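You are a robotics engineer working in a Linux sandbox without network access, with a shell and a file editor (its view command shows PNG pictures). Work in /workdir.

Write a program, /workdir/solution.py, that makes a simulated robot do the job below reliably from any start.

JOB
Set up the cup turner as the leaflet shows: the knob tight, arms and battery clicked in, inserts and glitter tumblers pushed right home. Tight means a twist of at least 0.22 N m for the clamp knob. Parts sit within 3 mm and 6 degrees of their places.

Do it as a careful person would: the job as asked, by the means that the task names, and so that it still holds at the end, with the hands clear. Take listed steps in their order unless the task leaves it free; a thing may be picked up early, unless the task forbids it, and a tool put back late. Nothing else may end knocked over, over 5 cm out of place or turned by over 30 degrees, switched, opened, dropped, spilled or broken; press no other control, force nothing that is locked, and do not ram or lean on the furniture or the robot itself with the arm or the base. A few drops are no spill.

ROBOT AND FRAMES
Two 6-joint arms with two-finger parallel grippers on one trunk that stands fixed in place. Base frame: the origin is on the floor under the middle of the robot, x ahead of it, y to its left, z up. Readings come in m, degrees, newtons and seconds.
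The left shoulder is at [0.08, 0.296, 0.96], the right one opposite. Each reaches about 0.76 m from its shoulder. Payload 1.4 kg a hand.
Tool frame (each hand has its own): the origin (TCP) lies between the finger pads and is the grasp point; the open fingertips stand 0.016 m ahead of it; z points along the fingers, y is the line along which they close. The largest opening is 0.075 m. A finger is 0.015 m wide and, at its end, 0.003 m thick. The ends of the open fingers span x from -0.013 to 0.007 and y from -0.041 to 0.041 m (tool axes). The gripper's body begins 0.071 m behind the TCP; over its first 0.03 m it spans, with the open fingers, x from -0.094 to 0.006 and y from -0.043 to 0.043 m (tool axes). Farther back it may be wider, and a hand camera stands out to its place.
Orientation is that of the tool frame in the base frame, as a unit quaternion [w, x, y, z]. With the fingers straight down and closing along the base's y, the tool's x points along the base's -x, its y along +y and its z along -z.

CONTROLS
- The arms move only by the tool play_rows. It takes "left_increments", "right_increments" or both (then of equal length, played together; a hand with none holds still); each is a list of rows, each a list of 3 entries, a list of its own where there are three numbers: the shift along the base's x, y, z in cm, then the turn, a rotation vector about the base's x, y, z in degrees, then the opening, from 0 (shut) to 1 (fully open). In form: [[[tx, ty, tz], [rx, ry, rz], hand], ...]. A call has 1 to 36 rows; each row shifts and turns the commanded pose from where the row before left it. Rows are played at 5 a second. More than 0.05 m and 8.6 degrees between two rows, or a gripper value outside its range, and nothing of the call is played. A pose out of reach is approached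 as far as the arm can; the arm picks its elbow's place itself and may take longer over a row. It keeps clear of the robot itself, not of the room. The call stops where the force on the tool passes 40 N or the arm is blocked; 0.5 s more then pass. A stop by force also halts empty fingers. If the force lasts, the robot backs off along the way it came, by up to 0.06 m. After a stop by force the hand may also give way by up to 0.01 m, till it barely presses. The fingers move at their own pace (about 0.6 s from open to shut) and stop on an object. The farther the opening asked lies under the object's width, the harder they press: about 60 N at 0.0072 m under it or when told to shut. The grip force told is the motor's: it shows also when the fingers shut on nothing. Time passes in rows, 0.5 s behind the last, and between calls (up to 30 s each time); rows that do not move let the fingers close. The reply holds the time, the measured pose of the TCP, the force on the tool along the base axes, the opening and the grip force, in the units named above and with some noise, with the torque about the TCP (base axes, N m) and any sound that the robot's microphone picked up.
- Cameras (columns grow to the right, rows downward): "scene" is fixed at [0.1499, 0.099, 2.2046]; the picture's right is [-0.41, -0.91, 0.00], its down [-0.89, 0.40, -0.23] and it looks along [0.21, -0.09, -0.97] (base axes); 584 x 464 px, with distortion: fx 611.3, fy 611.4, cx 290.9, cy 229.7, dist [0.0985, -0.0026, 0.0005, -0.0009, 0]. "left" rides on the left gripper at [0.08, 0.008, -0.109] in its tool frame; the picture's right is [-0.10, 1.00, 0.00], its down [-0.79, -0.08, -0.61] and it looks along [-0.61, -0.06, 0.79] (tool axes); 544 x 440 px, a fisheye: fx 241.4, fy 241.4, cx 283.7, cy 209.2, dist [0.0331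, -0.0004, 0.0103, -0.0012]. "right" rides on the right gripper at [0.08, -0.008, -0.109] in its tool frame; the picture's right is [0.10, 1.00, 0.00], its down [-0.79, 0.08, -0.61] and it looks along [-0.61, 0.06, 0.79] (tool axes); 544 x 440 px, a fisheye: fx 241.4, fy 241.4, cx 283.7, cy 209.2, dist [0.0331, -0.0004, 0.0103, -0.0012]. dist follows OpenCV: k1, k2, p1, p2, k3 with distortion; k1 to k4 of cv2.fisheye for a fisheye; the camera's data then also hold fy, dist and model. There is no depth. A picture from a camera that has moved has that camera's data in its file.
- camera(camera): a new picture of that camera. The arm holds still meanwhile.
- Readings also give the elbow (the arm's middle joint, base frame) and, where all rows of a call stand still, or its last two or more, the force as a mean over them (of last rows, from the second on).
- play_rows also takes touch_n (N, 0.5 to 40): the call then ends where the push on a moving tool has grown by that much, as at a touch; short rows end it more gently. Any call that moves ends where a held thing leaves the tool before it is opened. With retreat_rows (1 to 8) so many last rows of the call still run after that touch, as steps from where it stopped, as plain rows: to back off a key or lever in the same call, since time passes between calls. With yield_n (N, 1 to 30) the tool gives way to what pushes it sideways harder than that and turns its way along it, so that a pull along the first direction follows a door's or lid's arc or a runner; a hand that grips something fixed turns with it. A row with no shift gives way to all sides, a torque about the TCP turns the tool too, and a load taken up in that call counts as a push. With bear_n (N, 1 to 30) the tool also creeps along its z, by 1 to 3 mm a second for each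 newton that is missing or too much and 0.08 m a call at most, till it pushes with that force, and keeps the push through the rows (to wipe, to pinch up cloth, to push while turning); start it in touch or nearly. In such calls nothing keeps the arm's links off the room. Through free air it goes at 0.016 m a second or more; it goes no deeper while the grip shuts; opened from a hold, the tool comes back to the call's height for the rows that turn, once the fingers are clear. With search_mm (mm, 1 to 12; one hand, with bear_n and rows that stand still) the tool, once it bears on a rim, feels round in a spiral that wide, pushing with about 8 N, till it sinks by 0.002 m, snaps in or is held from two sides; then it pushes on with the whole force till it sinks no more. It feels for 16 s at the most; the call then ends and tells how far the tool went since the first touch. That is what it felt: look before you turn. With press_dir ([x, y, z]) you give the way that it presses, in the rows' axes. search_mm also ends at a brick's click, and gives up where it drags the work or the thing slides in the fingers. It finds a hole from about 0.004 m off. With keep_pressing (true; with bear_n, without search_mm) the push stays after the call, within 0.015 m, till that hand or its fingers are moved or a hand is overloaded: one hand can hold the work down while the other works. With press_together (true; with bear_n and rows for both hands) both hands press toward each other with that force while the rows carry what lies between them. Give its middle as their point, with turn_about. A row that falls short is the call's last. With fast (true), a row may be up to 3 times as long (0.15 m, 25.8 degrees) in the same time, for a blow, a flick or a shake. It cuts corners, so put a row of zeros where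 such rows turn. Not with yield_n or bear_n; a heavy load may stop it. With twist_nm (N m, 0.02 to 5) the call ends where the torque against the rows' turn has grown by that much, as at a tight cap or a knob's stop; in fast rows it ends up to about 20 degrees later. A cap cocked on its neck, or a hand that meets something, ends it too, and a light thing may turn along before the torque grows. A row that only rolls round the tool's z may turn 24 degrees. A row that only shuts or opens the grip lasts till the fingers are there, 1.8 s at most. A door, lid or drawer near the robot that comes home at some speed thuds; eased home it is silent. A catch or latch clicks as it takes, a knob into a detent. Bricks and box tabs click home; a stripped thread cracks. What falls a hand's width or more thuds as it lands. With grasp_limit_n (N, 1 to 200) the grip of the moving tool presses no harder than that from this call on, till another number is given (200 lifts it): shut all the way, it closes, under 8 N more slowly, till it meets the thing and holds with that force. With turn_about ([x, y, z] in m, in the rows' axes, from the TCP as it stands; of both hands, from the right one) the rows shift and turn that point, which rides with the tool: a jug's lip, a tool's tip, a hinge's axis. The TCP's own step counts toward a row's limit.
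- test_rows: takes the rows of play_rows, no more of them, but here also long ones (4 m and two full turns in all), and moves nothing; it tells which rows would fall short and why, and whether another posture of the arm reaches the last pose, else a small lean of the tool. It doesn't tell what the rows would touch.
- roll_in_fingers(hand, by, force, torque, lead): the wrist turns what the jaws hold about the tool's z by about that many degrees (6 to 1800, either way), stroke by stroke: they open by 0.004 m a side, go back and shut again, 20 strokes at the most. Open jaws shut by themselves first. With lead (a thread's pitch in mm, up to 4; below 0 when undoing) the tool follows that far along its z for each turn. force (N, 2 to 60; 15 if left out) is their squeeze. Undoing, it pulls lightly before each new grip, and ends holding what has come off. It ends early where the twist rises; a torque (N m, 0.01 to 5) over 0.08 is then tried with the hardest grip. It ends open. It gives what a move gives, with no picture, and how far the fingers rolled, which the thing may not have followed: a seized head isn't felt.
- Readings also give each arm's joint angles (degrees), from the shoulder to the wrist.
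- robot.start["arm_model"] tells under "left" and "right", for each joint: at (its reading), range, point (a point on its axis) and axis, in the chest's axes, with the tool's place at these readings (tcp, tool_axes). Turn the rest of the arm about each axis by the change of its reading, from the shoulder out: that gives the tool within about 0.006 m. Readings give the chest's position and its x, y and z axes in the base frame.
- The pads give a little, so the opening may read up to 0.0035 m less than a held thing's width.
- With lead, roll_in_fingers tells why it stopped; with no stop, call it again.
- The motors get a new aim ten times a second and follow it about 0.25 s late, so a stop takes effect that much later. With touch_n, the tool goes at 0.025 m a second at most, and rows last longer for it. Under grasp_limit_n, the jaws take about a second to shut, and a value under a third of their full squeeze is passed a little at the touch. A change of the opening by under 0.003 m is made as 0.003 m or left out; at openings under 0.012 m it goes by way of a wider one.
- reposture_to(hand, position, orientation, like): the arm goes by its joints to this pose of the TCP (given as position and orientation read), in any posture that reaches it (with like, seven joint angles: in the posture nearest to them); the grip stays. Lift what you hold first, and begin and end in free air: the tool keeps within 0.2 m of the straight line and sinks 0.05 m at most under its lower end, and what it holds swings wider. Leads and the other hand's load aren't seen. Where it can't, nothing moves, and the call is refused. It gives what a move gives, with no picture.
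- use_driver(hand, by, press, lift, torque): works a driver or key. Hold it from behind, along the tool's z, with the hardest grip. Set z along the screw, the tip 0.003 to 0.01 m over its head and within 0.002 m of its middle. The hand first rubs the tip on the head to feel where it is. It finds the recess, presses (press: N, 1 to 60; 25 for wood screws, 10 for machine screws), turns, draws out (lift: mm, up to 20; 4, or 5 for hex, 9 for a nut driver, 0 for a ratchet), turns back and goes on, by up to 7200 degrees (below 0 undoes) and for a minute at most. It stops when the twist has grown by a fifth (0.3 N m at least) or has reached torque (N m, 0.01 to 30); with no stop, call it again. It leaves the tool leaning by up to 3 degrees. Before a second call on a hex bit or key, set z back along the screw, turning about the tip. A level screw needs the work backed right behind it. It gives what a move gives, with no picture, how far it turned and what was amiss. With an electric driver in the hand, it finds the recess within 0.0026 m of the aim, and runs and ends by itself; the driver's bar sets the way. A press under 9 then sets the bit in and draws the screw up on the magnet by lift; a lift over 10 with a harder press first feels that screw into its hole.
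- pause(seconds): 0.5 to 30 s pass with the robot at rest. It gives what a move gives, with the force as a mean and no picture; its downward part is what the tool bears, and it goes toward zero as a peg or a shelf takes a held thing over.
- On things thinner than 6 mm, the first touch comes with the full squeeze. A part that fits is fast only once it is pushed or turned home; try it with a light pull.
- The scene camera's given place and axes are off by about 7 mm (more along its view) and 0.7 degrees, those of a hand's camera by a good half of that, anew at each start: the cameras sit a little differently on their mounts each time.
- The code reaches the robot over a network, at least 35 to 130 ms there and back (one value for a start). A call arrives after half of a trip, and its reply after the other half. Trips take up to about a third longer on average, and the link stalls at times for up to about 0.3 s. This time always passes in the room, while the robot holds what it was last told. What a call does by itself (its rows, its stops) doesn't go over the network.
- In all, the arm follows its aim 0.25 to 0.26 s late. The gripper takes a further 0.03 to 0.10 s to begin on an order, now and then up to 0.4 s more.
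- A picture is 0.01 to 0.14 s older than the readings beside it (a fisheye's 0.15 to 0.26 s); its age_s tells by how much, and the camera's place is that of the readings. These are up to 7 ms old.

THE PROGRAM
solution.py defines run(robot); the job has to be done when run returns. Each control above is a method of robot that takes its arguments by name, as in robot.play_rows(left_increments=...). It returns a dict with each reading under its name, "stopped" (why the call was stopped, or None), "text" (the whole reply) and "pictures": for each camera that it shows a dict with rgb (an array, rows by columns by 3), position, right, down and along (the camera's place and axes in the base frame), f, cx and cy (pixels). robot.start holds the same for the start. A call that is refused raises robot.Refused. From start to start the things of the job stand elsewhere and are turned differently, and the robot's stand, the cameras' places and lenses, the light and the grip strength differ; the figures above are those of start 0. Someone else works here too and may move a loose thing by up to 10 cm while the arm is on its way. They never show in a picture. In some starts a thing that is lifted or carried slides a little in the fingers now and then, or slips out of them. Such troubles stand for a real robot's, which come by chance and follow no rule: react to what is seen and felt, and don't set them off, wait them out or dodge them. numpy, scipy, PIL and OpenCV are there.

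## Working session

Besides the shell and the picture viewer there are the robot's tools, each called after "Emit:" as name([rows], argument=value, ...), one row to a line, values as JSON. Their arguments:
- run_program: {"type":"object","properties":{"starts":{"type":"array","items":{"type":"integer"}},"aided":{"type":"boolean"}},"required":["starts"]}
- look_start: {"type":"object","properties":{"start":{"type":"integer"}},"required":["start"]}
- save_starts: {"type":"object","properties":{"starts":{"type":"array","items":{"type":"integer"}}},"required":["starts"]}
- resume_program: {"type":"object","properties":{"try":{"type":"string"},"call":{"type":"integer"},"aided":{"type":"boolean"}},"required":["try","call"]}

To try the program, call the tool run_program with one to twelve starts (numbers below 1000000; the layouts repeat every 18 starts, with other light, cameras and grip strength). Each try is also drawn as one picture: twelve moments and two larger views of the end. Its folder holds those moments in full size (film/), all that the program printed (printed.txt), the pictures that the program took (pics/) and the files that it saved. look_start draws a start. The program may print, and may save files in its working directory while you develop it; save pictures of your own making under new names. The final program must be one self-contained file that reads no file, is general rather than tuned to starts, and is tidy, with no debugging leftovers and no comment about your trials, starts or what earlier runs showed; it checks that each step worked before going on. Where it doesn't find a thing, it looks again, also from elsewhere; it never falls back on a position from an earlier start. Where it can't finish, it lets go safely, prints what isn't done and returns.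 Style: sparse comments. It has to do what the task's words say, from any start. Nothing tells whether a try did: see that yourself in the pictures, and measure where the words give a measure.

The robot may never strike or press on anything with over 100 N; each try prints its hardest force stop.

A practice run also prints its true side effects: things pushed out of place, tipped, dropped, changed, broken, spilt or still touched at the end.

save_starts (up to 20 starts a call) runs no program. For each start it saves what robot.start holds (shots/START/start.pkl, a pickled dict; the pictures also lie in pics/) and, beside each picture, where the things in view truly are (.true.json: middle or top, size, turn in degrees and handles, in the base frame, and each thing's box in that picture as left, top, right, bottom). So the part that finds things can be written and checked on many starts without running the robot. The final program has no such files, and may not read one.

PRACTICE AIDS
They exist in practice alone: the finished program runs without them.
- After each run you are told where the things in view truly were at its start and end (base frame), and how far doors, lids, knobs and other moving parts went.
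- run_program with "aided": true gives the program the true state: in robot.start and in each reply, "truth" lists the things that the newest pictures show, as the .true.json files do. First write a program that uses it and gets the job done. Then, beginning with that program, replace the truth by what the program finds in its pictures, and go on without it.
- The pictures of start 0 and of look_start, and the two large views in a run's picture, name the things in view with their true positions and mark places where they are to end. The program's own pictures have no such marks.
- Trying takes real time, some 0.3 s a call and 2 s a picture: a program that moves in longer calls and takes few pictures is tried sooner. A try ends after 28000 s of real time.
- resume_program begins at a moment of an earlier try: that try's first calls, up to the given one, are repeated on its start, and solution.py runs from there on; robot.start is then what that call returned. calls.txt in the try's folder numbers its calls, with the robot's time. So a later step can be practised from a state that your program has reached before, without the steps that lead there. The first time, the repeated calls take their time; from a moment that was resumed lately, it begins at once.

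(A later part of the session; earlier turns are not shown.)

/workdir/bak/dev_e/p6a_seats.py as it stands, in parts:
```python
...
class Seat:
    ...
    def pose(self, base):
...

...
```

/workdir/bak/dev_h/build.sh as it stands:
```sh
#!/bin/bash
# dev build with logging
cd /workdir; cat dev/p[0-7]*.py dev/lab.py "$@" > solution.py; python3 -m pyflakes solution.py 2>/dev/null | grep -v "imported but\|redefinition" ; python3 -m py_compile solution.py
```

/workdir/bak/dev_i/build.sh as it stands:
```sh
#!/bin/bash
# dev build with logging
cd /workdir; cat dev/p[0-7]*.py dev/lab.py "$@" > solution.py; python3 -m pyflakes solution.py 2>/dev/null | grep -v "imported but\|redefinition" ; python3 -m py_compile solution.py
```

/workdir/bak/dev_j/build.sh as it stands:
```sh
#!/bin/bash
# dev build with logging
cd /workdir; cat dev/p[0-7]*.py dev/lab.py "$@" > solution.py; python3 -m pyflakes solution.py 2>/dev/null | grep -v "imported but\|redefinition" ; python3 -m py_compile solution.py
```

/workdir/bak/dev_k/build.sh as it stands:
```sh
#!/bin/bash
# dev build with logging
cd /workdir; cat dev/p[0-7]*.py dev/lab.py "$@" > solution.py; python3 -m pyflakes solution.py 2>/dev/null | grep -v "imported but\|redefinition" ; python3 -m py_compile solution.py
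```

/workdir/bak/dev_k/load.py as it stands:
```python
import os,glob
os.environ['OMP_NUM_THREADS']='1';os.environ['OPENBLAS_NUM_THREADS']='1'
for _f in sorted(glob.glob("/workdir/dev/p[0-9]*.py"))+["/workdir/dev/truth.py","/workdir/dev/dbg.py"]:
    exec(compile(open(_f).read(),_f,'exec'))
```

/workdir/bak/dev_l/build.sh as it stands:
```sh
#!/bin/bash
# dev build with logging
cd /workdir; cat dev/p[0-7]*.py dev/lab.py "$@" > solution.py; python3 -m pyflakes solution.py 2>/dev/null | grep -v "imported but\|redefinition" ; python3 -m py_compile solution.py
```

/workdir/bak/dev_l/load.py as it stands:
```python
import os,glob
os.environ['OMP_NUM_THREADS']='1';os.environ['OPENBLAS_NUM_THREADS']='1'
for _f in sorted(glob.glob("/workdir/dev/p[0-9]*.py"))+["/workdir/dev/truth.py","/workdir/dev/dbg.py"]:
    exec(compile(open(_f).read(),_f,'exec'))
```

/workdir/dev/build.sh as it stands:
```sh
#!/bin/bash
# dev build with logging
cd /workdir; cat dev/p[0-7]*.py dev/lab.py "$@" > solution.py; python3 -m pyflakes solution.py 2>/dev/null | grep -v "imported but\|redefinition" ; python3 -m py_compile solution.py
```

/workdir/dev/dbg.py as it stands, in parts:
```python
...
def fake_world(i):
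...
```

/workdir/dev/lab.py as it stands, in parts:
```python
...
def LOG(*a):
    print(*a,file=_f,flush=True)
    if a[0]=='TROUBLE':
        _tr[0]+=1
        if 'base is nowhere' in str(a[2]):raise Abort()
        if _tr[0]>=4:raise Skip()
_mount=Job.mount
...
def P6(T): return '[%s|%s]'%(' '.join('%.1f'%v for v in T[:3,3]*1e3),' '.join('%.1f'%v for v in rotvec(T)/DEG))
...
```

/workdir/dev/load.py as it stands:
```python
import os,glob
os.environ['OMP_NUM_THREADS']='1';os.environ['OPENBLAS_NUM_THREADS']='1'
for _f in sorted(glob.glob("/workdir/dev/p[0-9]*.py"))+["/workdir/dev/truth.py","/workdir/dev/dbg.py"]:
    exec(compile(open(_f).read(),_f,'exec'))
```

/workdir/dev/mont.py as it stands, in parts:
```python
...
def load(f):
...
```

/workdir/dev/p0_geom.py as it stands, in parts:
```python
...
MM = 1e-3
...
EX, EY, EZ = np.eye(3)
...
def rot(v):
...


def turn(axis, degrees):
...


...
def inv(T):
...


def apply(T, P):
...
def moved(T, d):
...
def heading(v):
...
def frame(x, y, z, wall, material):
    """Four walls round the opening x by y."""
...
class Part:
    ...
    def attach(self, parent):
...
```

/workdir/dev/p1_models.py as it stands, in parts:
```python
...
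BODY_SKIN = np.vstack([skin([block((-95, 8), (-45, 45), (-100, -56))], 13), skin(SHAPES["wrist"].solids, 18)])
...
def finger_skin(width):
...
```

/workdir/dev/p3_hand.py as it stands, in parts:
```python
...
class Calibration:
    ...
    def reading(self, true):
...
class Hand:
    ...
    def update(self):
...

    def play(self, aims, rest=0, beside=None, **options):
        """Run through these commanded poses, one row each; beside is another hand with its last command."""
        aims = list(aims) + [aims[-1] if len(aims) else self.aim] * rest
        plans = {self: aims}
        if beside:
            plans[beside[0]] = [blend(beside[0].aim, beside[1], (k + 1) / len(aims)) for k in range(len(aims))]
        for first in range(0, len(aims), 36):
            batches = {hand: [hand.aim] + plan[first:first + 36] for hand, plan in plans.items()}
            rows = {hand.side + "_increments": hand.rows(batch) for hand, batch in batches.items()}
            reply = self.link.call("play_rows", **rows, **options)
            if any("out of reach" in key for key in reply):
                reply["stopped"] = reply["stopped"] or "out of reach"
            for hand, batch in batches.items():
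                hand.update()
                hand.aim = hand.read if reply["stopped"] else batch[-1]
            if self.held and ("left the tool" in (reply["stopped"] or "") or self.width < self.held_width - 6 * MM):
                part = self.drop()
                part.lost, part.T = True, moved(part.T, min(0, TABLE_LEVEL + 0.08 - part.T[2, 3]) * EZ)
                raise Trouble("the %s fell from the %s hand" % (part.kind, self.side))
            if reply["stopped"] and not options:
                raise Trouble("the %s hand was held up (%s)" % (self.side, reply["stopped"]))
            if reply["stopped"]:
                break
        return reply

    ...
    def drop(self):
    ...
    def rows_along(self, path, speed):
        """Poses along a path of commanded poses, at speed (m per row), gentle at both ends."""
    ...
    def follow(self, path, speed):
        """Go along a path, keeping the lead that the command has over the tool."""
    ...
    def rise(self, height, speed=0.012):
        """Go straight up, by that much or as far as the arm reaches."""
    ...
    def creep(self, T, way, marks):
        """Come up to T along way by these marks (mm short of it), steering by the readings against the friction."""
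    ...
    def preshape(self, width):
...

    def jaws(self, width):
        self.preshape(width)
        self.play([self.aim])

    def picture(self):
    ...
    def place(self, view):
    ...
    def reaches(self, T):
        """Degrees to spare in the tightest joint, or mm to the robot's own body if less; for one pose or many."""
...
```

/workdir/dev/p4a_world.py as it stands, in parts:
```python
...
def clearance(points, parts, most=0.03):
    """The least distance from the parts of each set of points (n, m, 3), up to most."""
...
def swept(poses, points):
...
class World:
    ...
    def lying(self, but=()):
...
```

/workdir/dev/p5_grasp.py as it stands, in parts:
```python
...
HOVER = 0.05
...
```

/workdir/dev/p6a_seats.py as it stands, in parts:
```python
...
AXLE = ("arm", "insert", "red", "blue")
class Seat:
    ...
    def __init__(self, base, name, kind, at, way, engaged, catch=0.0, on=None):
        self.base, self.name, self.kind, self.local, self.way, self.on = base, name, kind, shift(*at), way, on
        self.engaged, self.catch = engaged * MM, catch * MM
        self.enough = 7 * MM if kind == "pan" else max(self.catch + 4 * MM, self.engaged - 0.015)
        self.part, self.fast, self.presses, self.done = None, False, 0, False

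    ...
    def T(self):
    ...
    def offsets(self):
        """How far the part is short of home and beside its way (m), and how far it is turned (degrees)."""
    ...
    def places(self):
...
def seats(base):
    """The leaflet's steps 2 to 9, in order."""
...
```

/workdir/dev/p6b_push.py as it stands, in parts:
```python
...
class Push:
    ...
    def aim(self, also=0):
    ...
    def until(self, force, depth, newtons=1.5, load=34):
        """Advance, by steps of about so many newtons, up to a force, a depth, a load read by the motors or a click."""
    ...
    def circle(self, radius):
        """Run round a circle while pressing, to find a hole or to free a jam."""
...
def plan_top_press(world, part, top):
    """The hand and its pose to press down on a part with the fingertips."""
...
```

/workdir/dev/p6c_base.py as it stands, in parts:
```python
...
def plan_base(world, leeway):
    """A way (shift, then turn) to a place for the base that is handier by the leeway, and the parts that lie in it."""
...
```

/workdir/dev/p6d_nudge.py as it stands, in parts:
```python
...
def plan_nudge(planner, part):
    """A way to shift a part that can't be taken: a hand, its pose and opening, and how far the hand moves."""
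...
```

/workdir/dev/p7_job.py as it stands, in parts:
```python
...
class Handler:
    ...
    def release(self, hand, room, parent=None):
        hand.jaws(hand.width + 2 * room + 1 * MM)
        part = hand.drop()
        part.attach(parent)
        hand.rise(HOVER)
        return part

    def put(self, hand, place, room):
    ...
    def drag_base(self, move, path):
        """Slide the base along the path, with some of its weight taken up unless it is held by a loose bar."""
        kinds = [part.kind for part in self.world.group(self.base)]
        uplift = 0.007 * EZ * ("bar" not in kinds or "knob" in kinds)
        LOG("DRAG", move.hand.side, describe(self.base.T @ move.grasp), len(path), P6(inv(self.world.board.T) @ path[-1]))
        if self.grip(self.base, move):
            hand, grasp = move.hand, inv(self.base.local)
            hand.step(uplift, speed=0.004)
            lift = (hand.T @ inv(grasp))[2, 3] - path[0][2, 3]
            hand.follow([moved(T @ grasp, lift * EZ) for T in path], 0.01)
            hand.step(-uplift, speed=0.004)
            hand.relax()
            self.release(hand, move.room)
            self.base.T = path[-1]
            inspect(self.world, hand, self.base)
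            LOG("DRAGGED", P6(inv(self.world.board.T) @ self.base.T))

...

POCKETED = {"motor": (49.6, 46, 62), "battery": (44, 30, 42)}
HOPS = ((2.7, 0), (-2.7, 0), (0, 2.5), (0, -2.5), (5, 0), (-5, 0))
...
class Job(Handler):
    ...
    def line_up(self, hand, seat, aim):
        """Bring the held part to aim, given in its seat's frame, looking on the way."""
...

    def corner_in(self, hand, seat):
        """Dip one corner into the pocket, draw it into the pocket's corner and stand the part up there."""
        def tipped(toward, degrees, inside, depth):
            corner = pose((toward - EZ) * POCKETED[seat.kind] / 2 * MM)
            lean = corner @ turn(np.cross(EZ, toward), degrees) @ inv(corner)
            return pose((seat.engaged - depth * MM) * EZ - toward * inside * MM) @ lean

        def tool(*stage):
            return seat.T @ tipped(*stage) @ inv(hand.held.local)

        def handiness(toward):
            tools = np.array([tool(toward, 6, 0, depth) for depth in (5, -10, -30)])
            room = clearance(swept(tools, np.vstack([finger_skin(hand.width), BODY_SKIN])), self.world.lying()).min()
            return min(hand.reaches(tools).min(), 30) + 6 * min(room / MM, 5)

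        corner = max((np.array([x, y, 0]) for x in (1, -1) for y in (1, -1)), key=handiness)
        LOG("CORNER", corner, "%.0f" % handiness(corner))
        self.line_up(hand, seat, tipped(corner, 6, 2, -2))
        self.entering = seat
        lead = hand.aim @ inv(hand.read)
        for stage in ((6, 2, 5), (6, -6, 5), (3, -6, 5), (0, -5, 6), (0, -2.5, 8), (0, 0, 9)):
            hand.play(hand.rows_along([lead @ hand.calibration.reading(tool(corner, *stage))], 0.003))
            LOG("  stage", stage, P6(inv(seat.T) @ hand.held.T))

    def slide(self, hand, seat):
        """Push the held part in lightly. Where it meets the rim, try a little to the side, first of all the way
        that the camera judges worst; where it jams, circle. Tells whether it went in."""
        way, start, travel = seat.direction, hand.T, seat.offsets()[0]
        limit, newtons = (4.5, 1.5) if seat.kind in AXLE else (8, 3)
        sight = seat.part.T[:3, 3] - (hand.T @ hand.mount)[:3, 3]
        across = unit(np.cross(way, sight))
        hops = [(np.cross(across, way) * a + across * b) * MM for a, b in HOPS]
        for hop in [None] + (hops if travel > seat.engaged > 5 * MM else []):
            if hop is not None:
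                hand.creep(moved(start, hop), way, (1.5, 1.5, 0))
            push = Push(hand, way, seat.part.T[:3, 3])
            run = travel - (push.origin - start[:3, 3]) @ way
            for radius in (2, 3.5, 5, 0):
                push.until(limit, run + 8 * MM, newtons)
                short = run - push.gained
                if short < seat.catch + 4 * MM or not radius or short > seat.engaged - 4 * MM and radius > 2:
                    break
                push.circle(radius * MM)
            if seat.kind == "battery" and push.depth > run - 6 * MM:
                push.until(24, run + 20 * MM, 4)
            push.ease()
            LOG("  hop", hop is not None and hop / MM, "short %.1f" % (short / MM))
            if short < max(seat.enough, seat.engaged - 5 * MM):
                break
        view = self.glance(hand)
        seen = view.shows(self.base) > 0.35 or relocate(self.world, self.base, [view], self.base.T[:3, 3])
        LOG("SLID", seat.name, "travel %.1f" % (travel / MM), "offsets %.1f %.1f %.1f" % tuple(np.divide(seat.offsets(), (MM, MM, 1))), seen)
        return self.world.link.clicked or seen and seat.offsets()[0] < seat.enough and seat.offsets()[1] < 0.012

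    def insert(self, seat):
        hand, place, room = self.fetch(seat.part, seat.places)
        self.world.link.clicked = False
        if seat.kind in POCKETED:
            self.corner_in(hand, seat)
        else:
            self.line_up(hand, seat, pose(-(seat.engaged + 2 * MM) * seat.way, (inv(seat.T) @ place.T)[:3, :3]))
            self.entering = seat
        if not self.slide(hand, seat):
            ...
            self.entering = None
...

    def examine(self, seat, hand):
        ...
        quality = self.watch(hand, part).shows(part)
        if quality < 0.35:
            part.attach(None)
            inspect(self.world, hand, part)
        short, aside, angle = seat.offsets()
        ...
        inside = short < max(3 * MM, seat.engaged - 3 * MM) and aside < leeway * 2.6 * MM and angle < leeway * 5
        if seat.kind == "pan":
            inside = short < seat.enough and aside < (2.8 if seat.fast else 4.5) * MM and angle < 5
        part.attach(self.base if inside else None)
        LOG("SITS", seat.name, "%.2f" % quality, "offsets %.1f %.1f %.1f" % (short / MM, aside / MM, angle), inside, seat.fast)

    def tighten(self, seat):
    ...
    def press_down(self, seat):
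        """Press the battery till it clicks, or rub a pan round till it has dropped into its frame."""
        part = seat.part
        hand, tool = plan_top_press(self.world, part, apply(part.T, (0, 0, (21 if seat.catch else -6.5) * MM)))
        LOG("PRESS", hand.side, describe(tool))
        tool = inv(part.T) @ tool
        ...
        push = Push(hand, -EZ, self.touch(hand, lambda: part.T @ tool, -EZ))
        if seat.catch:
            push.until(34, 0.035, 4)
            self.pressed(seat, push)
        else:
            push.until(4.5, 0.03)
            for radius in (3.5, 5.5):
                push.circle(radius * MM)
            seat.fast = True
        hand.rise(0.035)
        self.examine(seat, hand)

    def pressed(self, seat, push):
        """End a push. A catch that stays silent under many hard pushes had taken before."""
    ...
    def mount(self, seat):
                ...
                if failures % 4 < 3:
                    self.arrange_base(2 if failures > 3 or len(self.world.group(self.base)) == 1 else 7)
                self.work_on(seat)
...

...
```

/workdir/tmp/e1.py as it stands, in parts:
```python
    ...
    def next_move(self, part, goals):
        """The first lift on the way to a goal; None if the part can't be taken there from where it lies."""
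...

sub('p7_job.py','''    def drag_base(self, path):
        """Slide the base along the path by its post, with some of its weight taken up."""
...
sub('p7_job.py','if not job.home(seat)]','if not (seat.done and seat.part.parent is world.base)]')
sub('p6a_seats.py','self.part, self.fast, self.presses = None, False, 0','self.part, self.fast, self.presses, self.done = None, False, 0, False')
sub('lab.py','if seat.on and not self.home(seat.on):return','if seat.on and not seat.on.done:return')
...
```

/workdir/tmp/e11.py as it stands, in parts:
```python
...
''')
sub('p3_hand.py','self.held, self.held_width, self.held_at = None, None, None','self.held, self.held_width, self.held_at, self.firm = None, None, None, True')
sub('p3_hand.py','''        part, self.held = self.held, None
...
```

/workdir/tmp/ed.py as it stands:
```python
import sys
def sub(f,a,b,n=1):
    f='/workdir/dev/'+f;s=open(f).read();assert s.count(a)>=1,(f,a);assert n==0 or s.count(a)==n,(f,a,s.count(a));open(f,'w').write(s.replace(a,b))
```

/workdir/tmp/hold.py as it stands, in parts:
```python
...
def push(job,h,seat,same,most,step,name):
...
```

```bash
cd /workdir/tmp; cat > e2.py <<'E'
from ed import sub
sub('p7_job.py','''        """Press the battery till it clicks, or rub a pan round till it has dropped into its frame."""
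        part = seat.part
        hand, tool = plan_top_press(self.world, part, apply(part.T, (0, 0, (21 if seat.catch else -6.5) * MM)))
''','''        part = seat.part
        hand, tool = plan_top_press(self.world, part, apply(part.T, (0, 0, part.shape.corners[:, 2].max())))
''')
sub('p7_job.py','''        if seat.catch:
            push.until(34, 0.035, 4)
            self.pressed(seat, push)
        else:
            push.until(4.5, 0.03)
            for radius in (3.5, 5.5):
                push.circle(radius * MM)
            seat.fast = True
''','''        push.until(30, 0.035, 4, 32)
        self.pressed(seat, push)
''')
sub('p7_job.py','''        if seat.kind == "pan":
            return seat.fast
        if seat.catch:
            return seat.fast and seat.offsets()[0] < 2.5 * MM
        return seat.offsets()[0] < (1.5 if seat.kind in AXLE and not seat.fast else 3) * MM''','''        if seat.catch:
            return seat.fast and seat.offsets()[0] < 2.5 * MM
        return seat.kind == "pan" or seat.offsets()[0] < (1.5 if seat.kind in AXLE and not seat.fast else 3) * MM''')
sub('p7_job.py','''        if quality < 0.35:
            part.attach(None)
''','''        stuck = seat.kind in POCKETED and seat.offsets()[0] > seat.catch + 3 * MM * (not seat.presses)
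        stuck = stuck and seat.offsets()[0] > 3 * MM
        if quality < (0.55 if stuck else 0.35):
            part.attach(None)
''')
sub('p7_job.py','''        stuck = seat.kind in POCKETED and seat.offsets()[0] > seat.catch + 3 * MM * (not seat.presses)
        stuck = stuck and seat.offsets()[0] > 3 * MM
        if quality < (0.55 if stuck else 0.35):
''','''        proud = seat.kind in POCKETED and seat.offsets()[0] > 3.5 * MM
        if quality < (0.55 if proud else 0.35):
''')
sub('p7_job.py','''        if seat.kind == "pan":
            inside = short < seat.enough and aside < (2.8 if seat.fast else 4.5) * MM and angle < 5
''','''        if seat.kind == "pan":
            inside = short < 4.5 * MM and aside < (1.7 + 0.2 * len(seat.tries)) * MM and angle < 3.7
        inside = inside and not (proud and seat.presses > 1)
''')
sub('p6a_seats.py','self.part, self.fast, self.presses, self.done = None, False, 0, False','self.part, self.fast, self.presses, self.tries, self.done = None, False, 0, [], False')
s=open('/workdir/dev/p7_job.py').read()
a=s.index('    def corner_in(');b=s.index('    def slide(')
s=s[:a]+'''    def corner_in(self, hand, seat):
        """Dip one corner into the pocket, draw it into the pocket's corner and stand the part up there."""
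        size, dip, draw = POCKETED[seat.kind]

        def tipped(toward, share, inside, depth):
            corner = pose((toward - EZ) * size / 2 * MM)
            lean = corner @ pose(R=rot(np.cross(EZ, toward / size) * share * dip)) @ inv(corner)
            return pose((seat.engaged - depth * MM) * EZ - toward * inside * MM) @ lean

        def tool(*stage):
            return seat.T @ tipped(*stage) @ inv(hand.held.local)

        def handiness(toward):
            tools = np.array([tool(toward, 1, 0, depth) for depth in (dip, -10, -30)])
            points = swept(tools, np.vstack([finger_skin(hand.width), BODY_SKIN]))
            room = clearance(points, self.world.fixtures + self.world.lying()).min()
            tried = sum(np.array_equal(toward, earlier) for earlier in seat.tries)
            return min(hand.reaches(tools).min(), 30) + 6 * min(room / MM, 5) - 9 * tried

        corner = max((np.array([x, y, 0]) for x in (1, -1) for y in (1, -1)), key=handiness)
        LOG("CORNER", corner, "%.0f" % handiness(corner))
        seat.tries.append(corner)
        self.line_up(hand, seat, tipped(corner, 1, 2, -2))
        self.entering = seat
        lead = hand.aim @ inv(hand.read)
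        for share, inside, more in ((1, 2, 0), (1, -draw, 0), (0.5, -draw, 0), (0, 1 - draw, 1), (0, -0.4 * draw, 3), (0, 0, 4)):
            depth = 2 * dip - 5 + more
            hand.play(hand.rows_along([lead @ hand.calibration.reading(tool(corner, share, inside, depth))], 0.003))
            LOG("  stage", (share, inside, depth), P6(inv(seat.T) @ hand.held.T))

'''+s[b:]
s=s.replace('''POCKETED = {"motor": (49.6, 46, 62), "battery": (44, 30, 42)}''','''# The size of the parts that go into pockets, how far the first corner hangs under its neighbours, and how far it is drawn (mm).
POCKETED = {"motor": ((49.6, 46, 62), 5.0, 6), "battery": ((44, 30, 42), 6.2, 4.5)}''')
open('/workdir/dev/p7_job.py','w').write(s)
sub('p7_job.py','''            self.line_up(hand, seat, pose(-(seat.engaged + 2 * MM) * seat.way, (inv(seat.T) @ place.T)[:3, :3]))
''','''            seat.tries.append(None)
            self.line_up(hand, seat, pose(-(seat.engaged + 2 * MM) * seat.way, (inv(seat.T) @ place.T)[:3, :3]))
''')
sub('p7_job.py','push.until(24, run + 20 * MM, 4)','push.until(19, run + 15 * MM, 3, 22)')
sub('p7_job.py','''        hand.jaws(hand.width + 2 * room + 1 * MM)
        part = hand.drop()
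        part.attach(parent)
        hand.rise(HOVER)
        return part
''','''        hand.drop().attach(parent)
        hand.jaws(hand.width + 2 * room + 1 * MM)
        hand.rise(HOVER)
''')
sub('p3_hand.py','''    def jaws(self, width):
        self.preshape(width)
        self.play([self.aim])
''','''    def jaws(self, width):
        self.preshape(width)
        self.play([self.aim], fussy=False)
''')
sub('p3_hand.py','def play(self, aims, rest=0, beside=None, **options):','def play(self, aims, rest=0, beside=None, fussy=True, **options):')
sub('p3_hand.py','''            if any("out of reach" in key for key in reply):
                reply["stopped"] = reply["stopped"] or "out of reach"
            for hand, batch in batches.items():
                hand.update()
                hand.aim = hand.read if reply["stopped"] else batch[-1]
''','''            short = any("out of reach" in key for key in reply)
            for hand, batch in batches.items():
                hand.update()
                hand.aim = hand.read if short or reply["stopped"] else batch[-1]
            if short and fussy:
                reply["stopped"] = reply["stopped"] or "out of reach"
''')
sub('p7_job.py','''            hand.follow([moved(T @ grasp, lift * EZ) for T in path], 0.01)
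''','''            hand.follow([moved(T @ grasp, lift * EZ) for T in path], 0.01)
            hand.creep(moved(path[-1] @ grasp, lift * EZ), -EZ, (0, 0))
''')
sub('p7_job.py','== 1 else 7)','== 1 else 5)')
E
python3 e2.py; cd ..; dev/build.sh; grep -n "out of reach" runs/040_start272/log.txt | cut -c1-260; n=$(grep -n "^TROUBLE" runs/040_start272/log.txt | head -1 | cut -d: -f1); sed -n "$((n-9)),${n}p" runs/040_start272/log.txt | cut -c1-150; head -5 runs/040_start272/calls.txt | cut -c1-250; grep -h "^CORNER" runs/039*/log.txt | sort | uniq -c | sort -rn | head -20
```

```text
1155:  #766 t1242 play r 3  [ 592.2 -247.1  802.6] F [ 3.7  1.  -1.9] M [-0.06, 0.03, 0.08] w58.3 g0  {'right hand out of reach, approached as far as the arm can': "row 3 (row 3: the arm can't take that pose from this posture; short by 0.005 m and 0.0 degrees)
1156:TROUBLE battery the right hand was held up (out of reach)
1291:  #855 t1397 play r 1  [497.7 -52.7 802.4] F [1.1 0.3 0.7] M [-0.01, 0.01, -0.01] w60.5 g0  {'right hand out of reach, approached as far as the arm can': "row 1 (row 1: the arm can't take that pose from this posture; short by 0.0 m and 3.0 degrees)"}
1292:TROUBLE battery the right hand was held up (out of reach)
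  relocate base 1 stayed 1.41 found 1.25 [-0.1 -0.2 -0.7|0.1 0.0 -0.0]
DRAGGED [4.8 39.0 0.2|0.1 0.0 6.0]
PLAN battery 14.4 [('right', 't29/y15', '[5.0 -4.7 0.0|29.6 -110.4 -110.4]', 0.008), ('right', 't50/y97', '[0.0 -11.7 13.4|-97.5 97.5 45.5]', 0.008)]
  #762 t1233 play l 15  [ 262.6  469.5 1000.7] F [1.9 1.5 1.9] M [-0.02, 0.01, -0.07] w49.5 g0  
  #764 t1238 play r 18  [ 592.9 -247.8  814.3] F [ 8.4  3.7 -2.3] M [0.06, 0.03, -0.02] w58.3 g0  
 look #765 right q0.59 corr [-1.6 -0.8 1.0|0.2 -0.3 -0.1] board:166/0.83 base:36/0.57 rest:52/0.38 red:134/0.48 insert:65/0.72 pan:46/0.65 battery:92/
   sought battery q0.38 moved [1.8 -0.3 -1.4|0.3 1.7 -0.1] err [-5.1 -6.8 -0.5] y10.0 t90
  relocate battery 1 stayed 1.33 found 1.32 [0.2 -0.7 -0.3|-1.4 0.4 -1.1]
  #766 t1242 play r 3  [ 592.2 -247.1  802.6] F [ 3.7  1.  -1.9] M [-0.06, 0.03, 0.08] w58.3 g0  {'right hand out of reach, approached as far as the a
TROUBLE battery the right hand was held up (out of reach)
1 0.1 s camera
2 1.7 s play_rows
3 3.9 s play_rows
4 5.2 s play_rows
5 5.7 s camera
     19 CORNER [1 1 0] 60
     13 CORNER [ 1 -1  0] 60
      4 CORNER [-1 -1  0] 60
      3 CORNER [ 1 -1  0] 52
      1 CORNER [-1  1  0] 60
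      1 CORNER [ 1 -1  0] 59
```

```bash
cd /workdir/tmp; sed -i 's/_tr\[0\]>=4/_tr[0]>=6/' ../dev/lab.py; cat > b1.py <<'E'
exec(open('/workdir/dev/load.py').read())
def P6(T):return ''
def describe(T):
    z=T[:3,2];return 't%d/y%d'%(np.degrees(np.arccos(-z[2])),heading(-T[:3,0]))
out=[]
def LOG(*a):
    if a[0]=='CORNER':out.append('%s %s'%a[1:])
class Stop(Exception):pass
def lu(self,hand,seat,aim):
    out[-1]+=' '+describe(seat.T@aim@inv(hand.held.local));raise Stop
Job.line_up=lu
job=None
for i in map(int,sys.argv[1:]):
  for dyaw in (0,7,-7):
    w=fake_world(i)
    if job is None:job=Job(w)
    job.world=job.planner.world=w;job.base=w.base;job.seats=seats(w.base)
    for seat in job.seats[:-1]:
        part=[p for p in w.parts if p.kind==seat.kind and p.parent is None][0];part.parent=w.base;part.local=seat.local;seat.part=part
    path,_=plan_base(w,2)
    if path:w.base.T=path[-1]
    w.base.T=w.base.T@turn(EZ,dyaw)
    seat=job.seats[-1];part=seat.part=[p for p in w.parts if p.kind=='battery'][0];t0=time.time();n=0
    try:
        for n in range(5):
            m=job.planner.next_move(part,seat.places())
            if not m:
                part.T=moved(part.T,plan_nudge(job.planner,part)[3]*(1,1,0));continue
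            if m.place.final:break
            part.T=m.place.T
    except Trouble as t:print(i,dyaw,t);continue
    h=m.hand;part.parent=h;part.local=inv(m.grasp);h.held=part;h.width=m.width;out.clear()
    for k in range(3):
        try:job.corner_in(h,seat)
        except Stop:pass
    print(i,dyaw,n+1,h.side,out,'%.0fs'%(time.time()-t0),flush=True)
E
(timeout 500 python3 b1.py 0 2 4 7 > d1.txt 2>&1 & timeout 500 python3 b1.py 5 10 13 16 > d2.txt 2>&1; wait); cat d1.txt d2.txt
```

```text
0 0 2 right ['[-1  1  0] 60 t38/y99', '[1 1 0] 52 t38/y84', '[-1  1  0] 51 t38/y99'] 18s
0 7 2 right ['[-1  1  0] 60 t38/y106', '[-1 -1  0] 52 t62/y112', '[-1  1  0] 51 t38/y106'] 19s
0 -7 2 right ['[1 1 0] 60 t38/y77', '[-1  1  0] 60 t38/y92', '[1 1 0] 51 t38/y77'] 17s
2 0 2 right ['[-1  1  0] 60 t38/y99', '[-1 -1  0] 60 t62/y105', '[1 1 0] 57 t38/y84'] 20s
2 7 2 right ['[-1  1  0] 60 t38/y106', '[-1 -1  0] 57 t62/y112', '[-1  1  0] 51 t38/y106'] 19s
2 -7 2 right ['[1 1 0] 60 t38/y77', '[-1  1  0] 60 t38/y92', '[-1 -1  0] 60 t62/y98'] 18s
4 0 2 right ['[-1  1  0] 60 t38/y97', '[-1  1  0] 51 t38/y97', '[-1  1  0] 42 t38/y97'] 18s
4 7 2 right ['[-1  1  0] 60 t38/y104', '[-1  1  0] 51 t38/y104', '[-1  1  0] 42 t38/y104'] 18s
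4 -7 2 right ['[-1  1  0] 60 t38/y90', '[1 1 0] 56 t38/y75', '[-1  1  0] 51 t38/y90'] 19s
7 0 2 right ['[-1  1  0] 60 t38/y99', '[1 1 0] 57 t38/y84', '[-1  1  0] 51 t38/y99'] 17s
7 7 2 right ['[-1  1  0] 60 t38/y106', '[-1 -1  0] 52 t62/y112', '[-1  1  0] 51 t38/y106'] 17s
7 -7 2 right ['[1 1 0] 60 t38/y77', '[-1  1  0] 60 t38/y92', '[1 1 0] 51 t38/y77'] 17s
5 0 1 right ['[1 1 0] 60 t38/y82', '[-1  1  0] 60 t38/y97', '[1 1 0] 51 t38/y82'] 0s
5 7 1 right ['[-1  1  0] 60 t38/y104', '[ 1 -1  0] 51 t62/y83', '[-1  1  0] 51 t38/y104'] 0s
5 -7 1 right ['[1 1 0] 60 t38/y75', '[-1  1  0] 60 t38/y90', '[1 1 0] 51 t38/y75'] 0s
10 0 2 right ['[-1  1  0] 60 t29/y-84', '[-1 -1  0] 58 t52/y-80', '[-1  1  0] 51 t29/y-84'] 19s
10 7 2 right ['[-1  1  0] 60 t29/y-77', '[-1 -1  0] 55 t52/y-73', '[-1  1  0] 51 t29/y-77'] 21s
10 -7 2 right ['[-1  1  0] 60 t38/y90', '[1 1 0] 58 t38/y75', '[-1 -1  0] 56 t62/y96'] 18s
13 0 2 right ['[1 1 0] 60 t38/y81', '[-1  1  0] 60 t38/y96', '[-1 -1  0] 60 t62/y102'] 19s
13 7 2 right ['[-1  1  0] 60 t38/y103', '[-1 -1  0] 59 t62/y109', '[ 1 -1  0] 56 t62/y82'] 19s
13 -7 2 right ['[1 1 0] 60 t38/y74', '[ 1 -1  0] 60 t62/y68', '[-1  1  0] 60 t38/y89'] 20s
16 0 2 right ['[1 1 0] 60 t38/y82', '[-1  1  0] 60 t38/y97', '[1 1 0] 51 t38/y82'] 20s
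16 7 2 right ['[-1  1  0] 60 t38/y104', '[-1  1  0] 51 t38/y104', '[-1  1  0] 42 t38/y104'] 18s
16 -7 2 right ['[1 1 0] 60 t38/y75', '[-1  1  0] 60 t38/y90', '[1 1 0] 51 t38/y75'] 19s
```

```bash
cd /workdir; cp -r dev bak/dev_m; dev/build.sh
```

```text
(no output)
```

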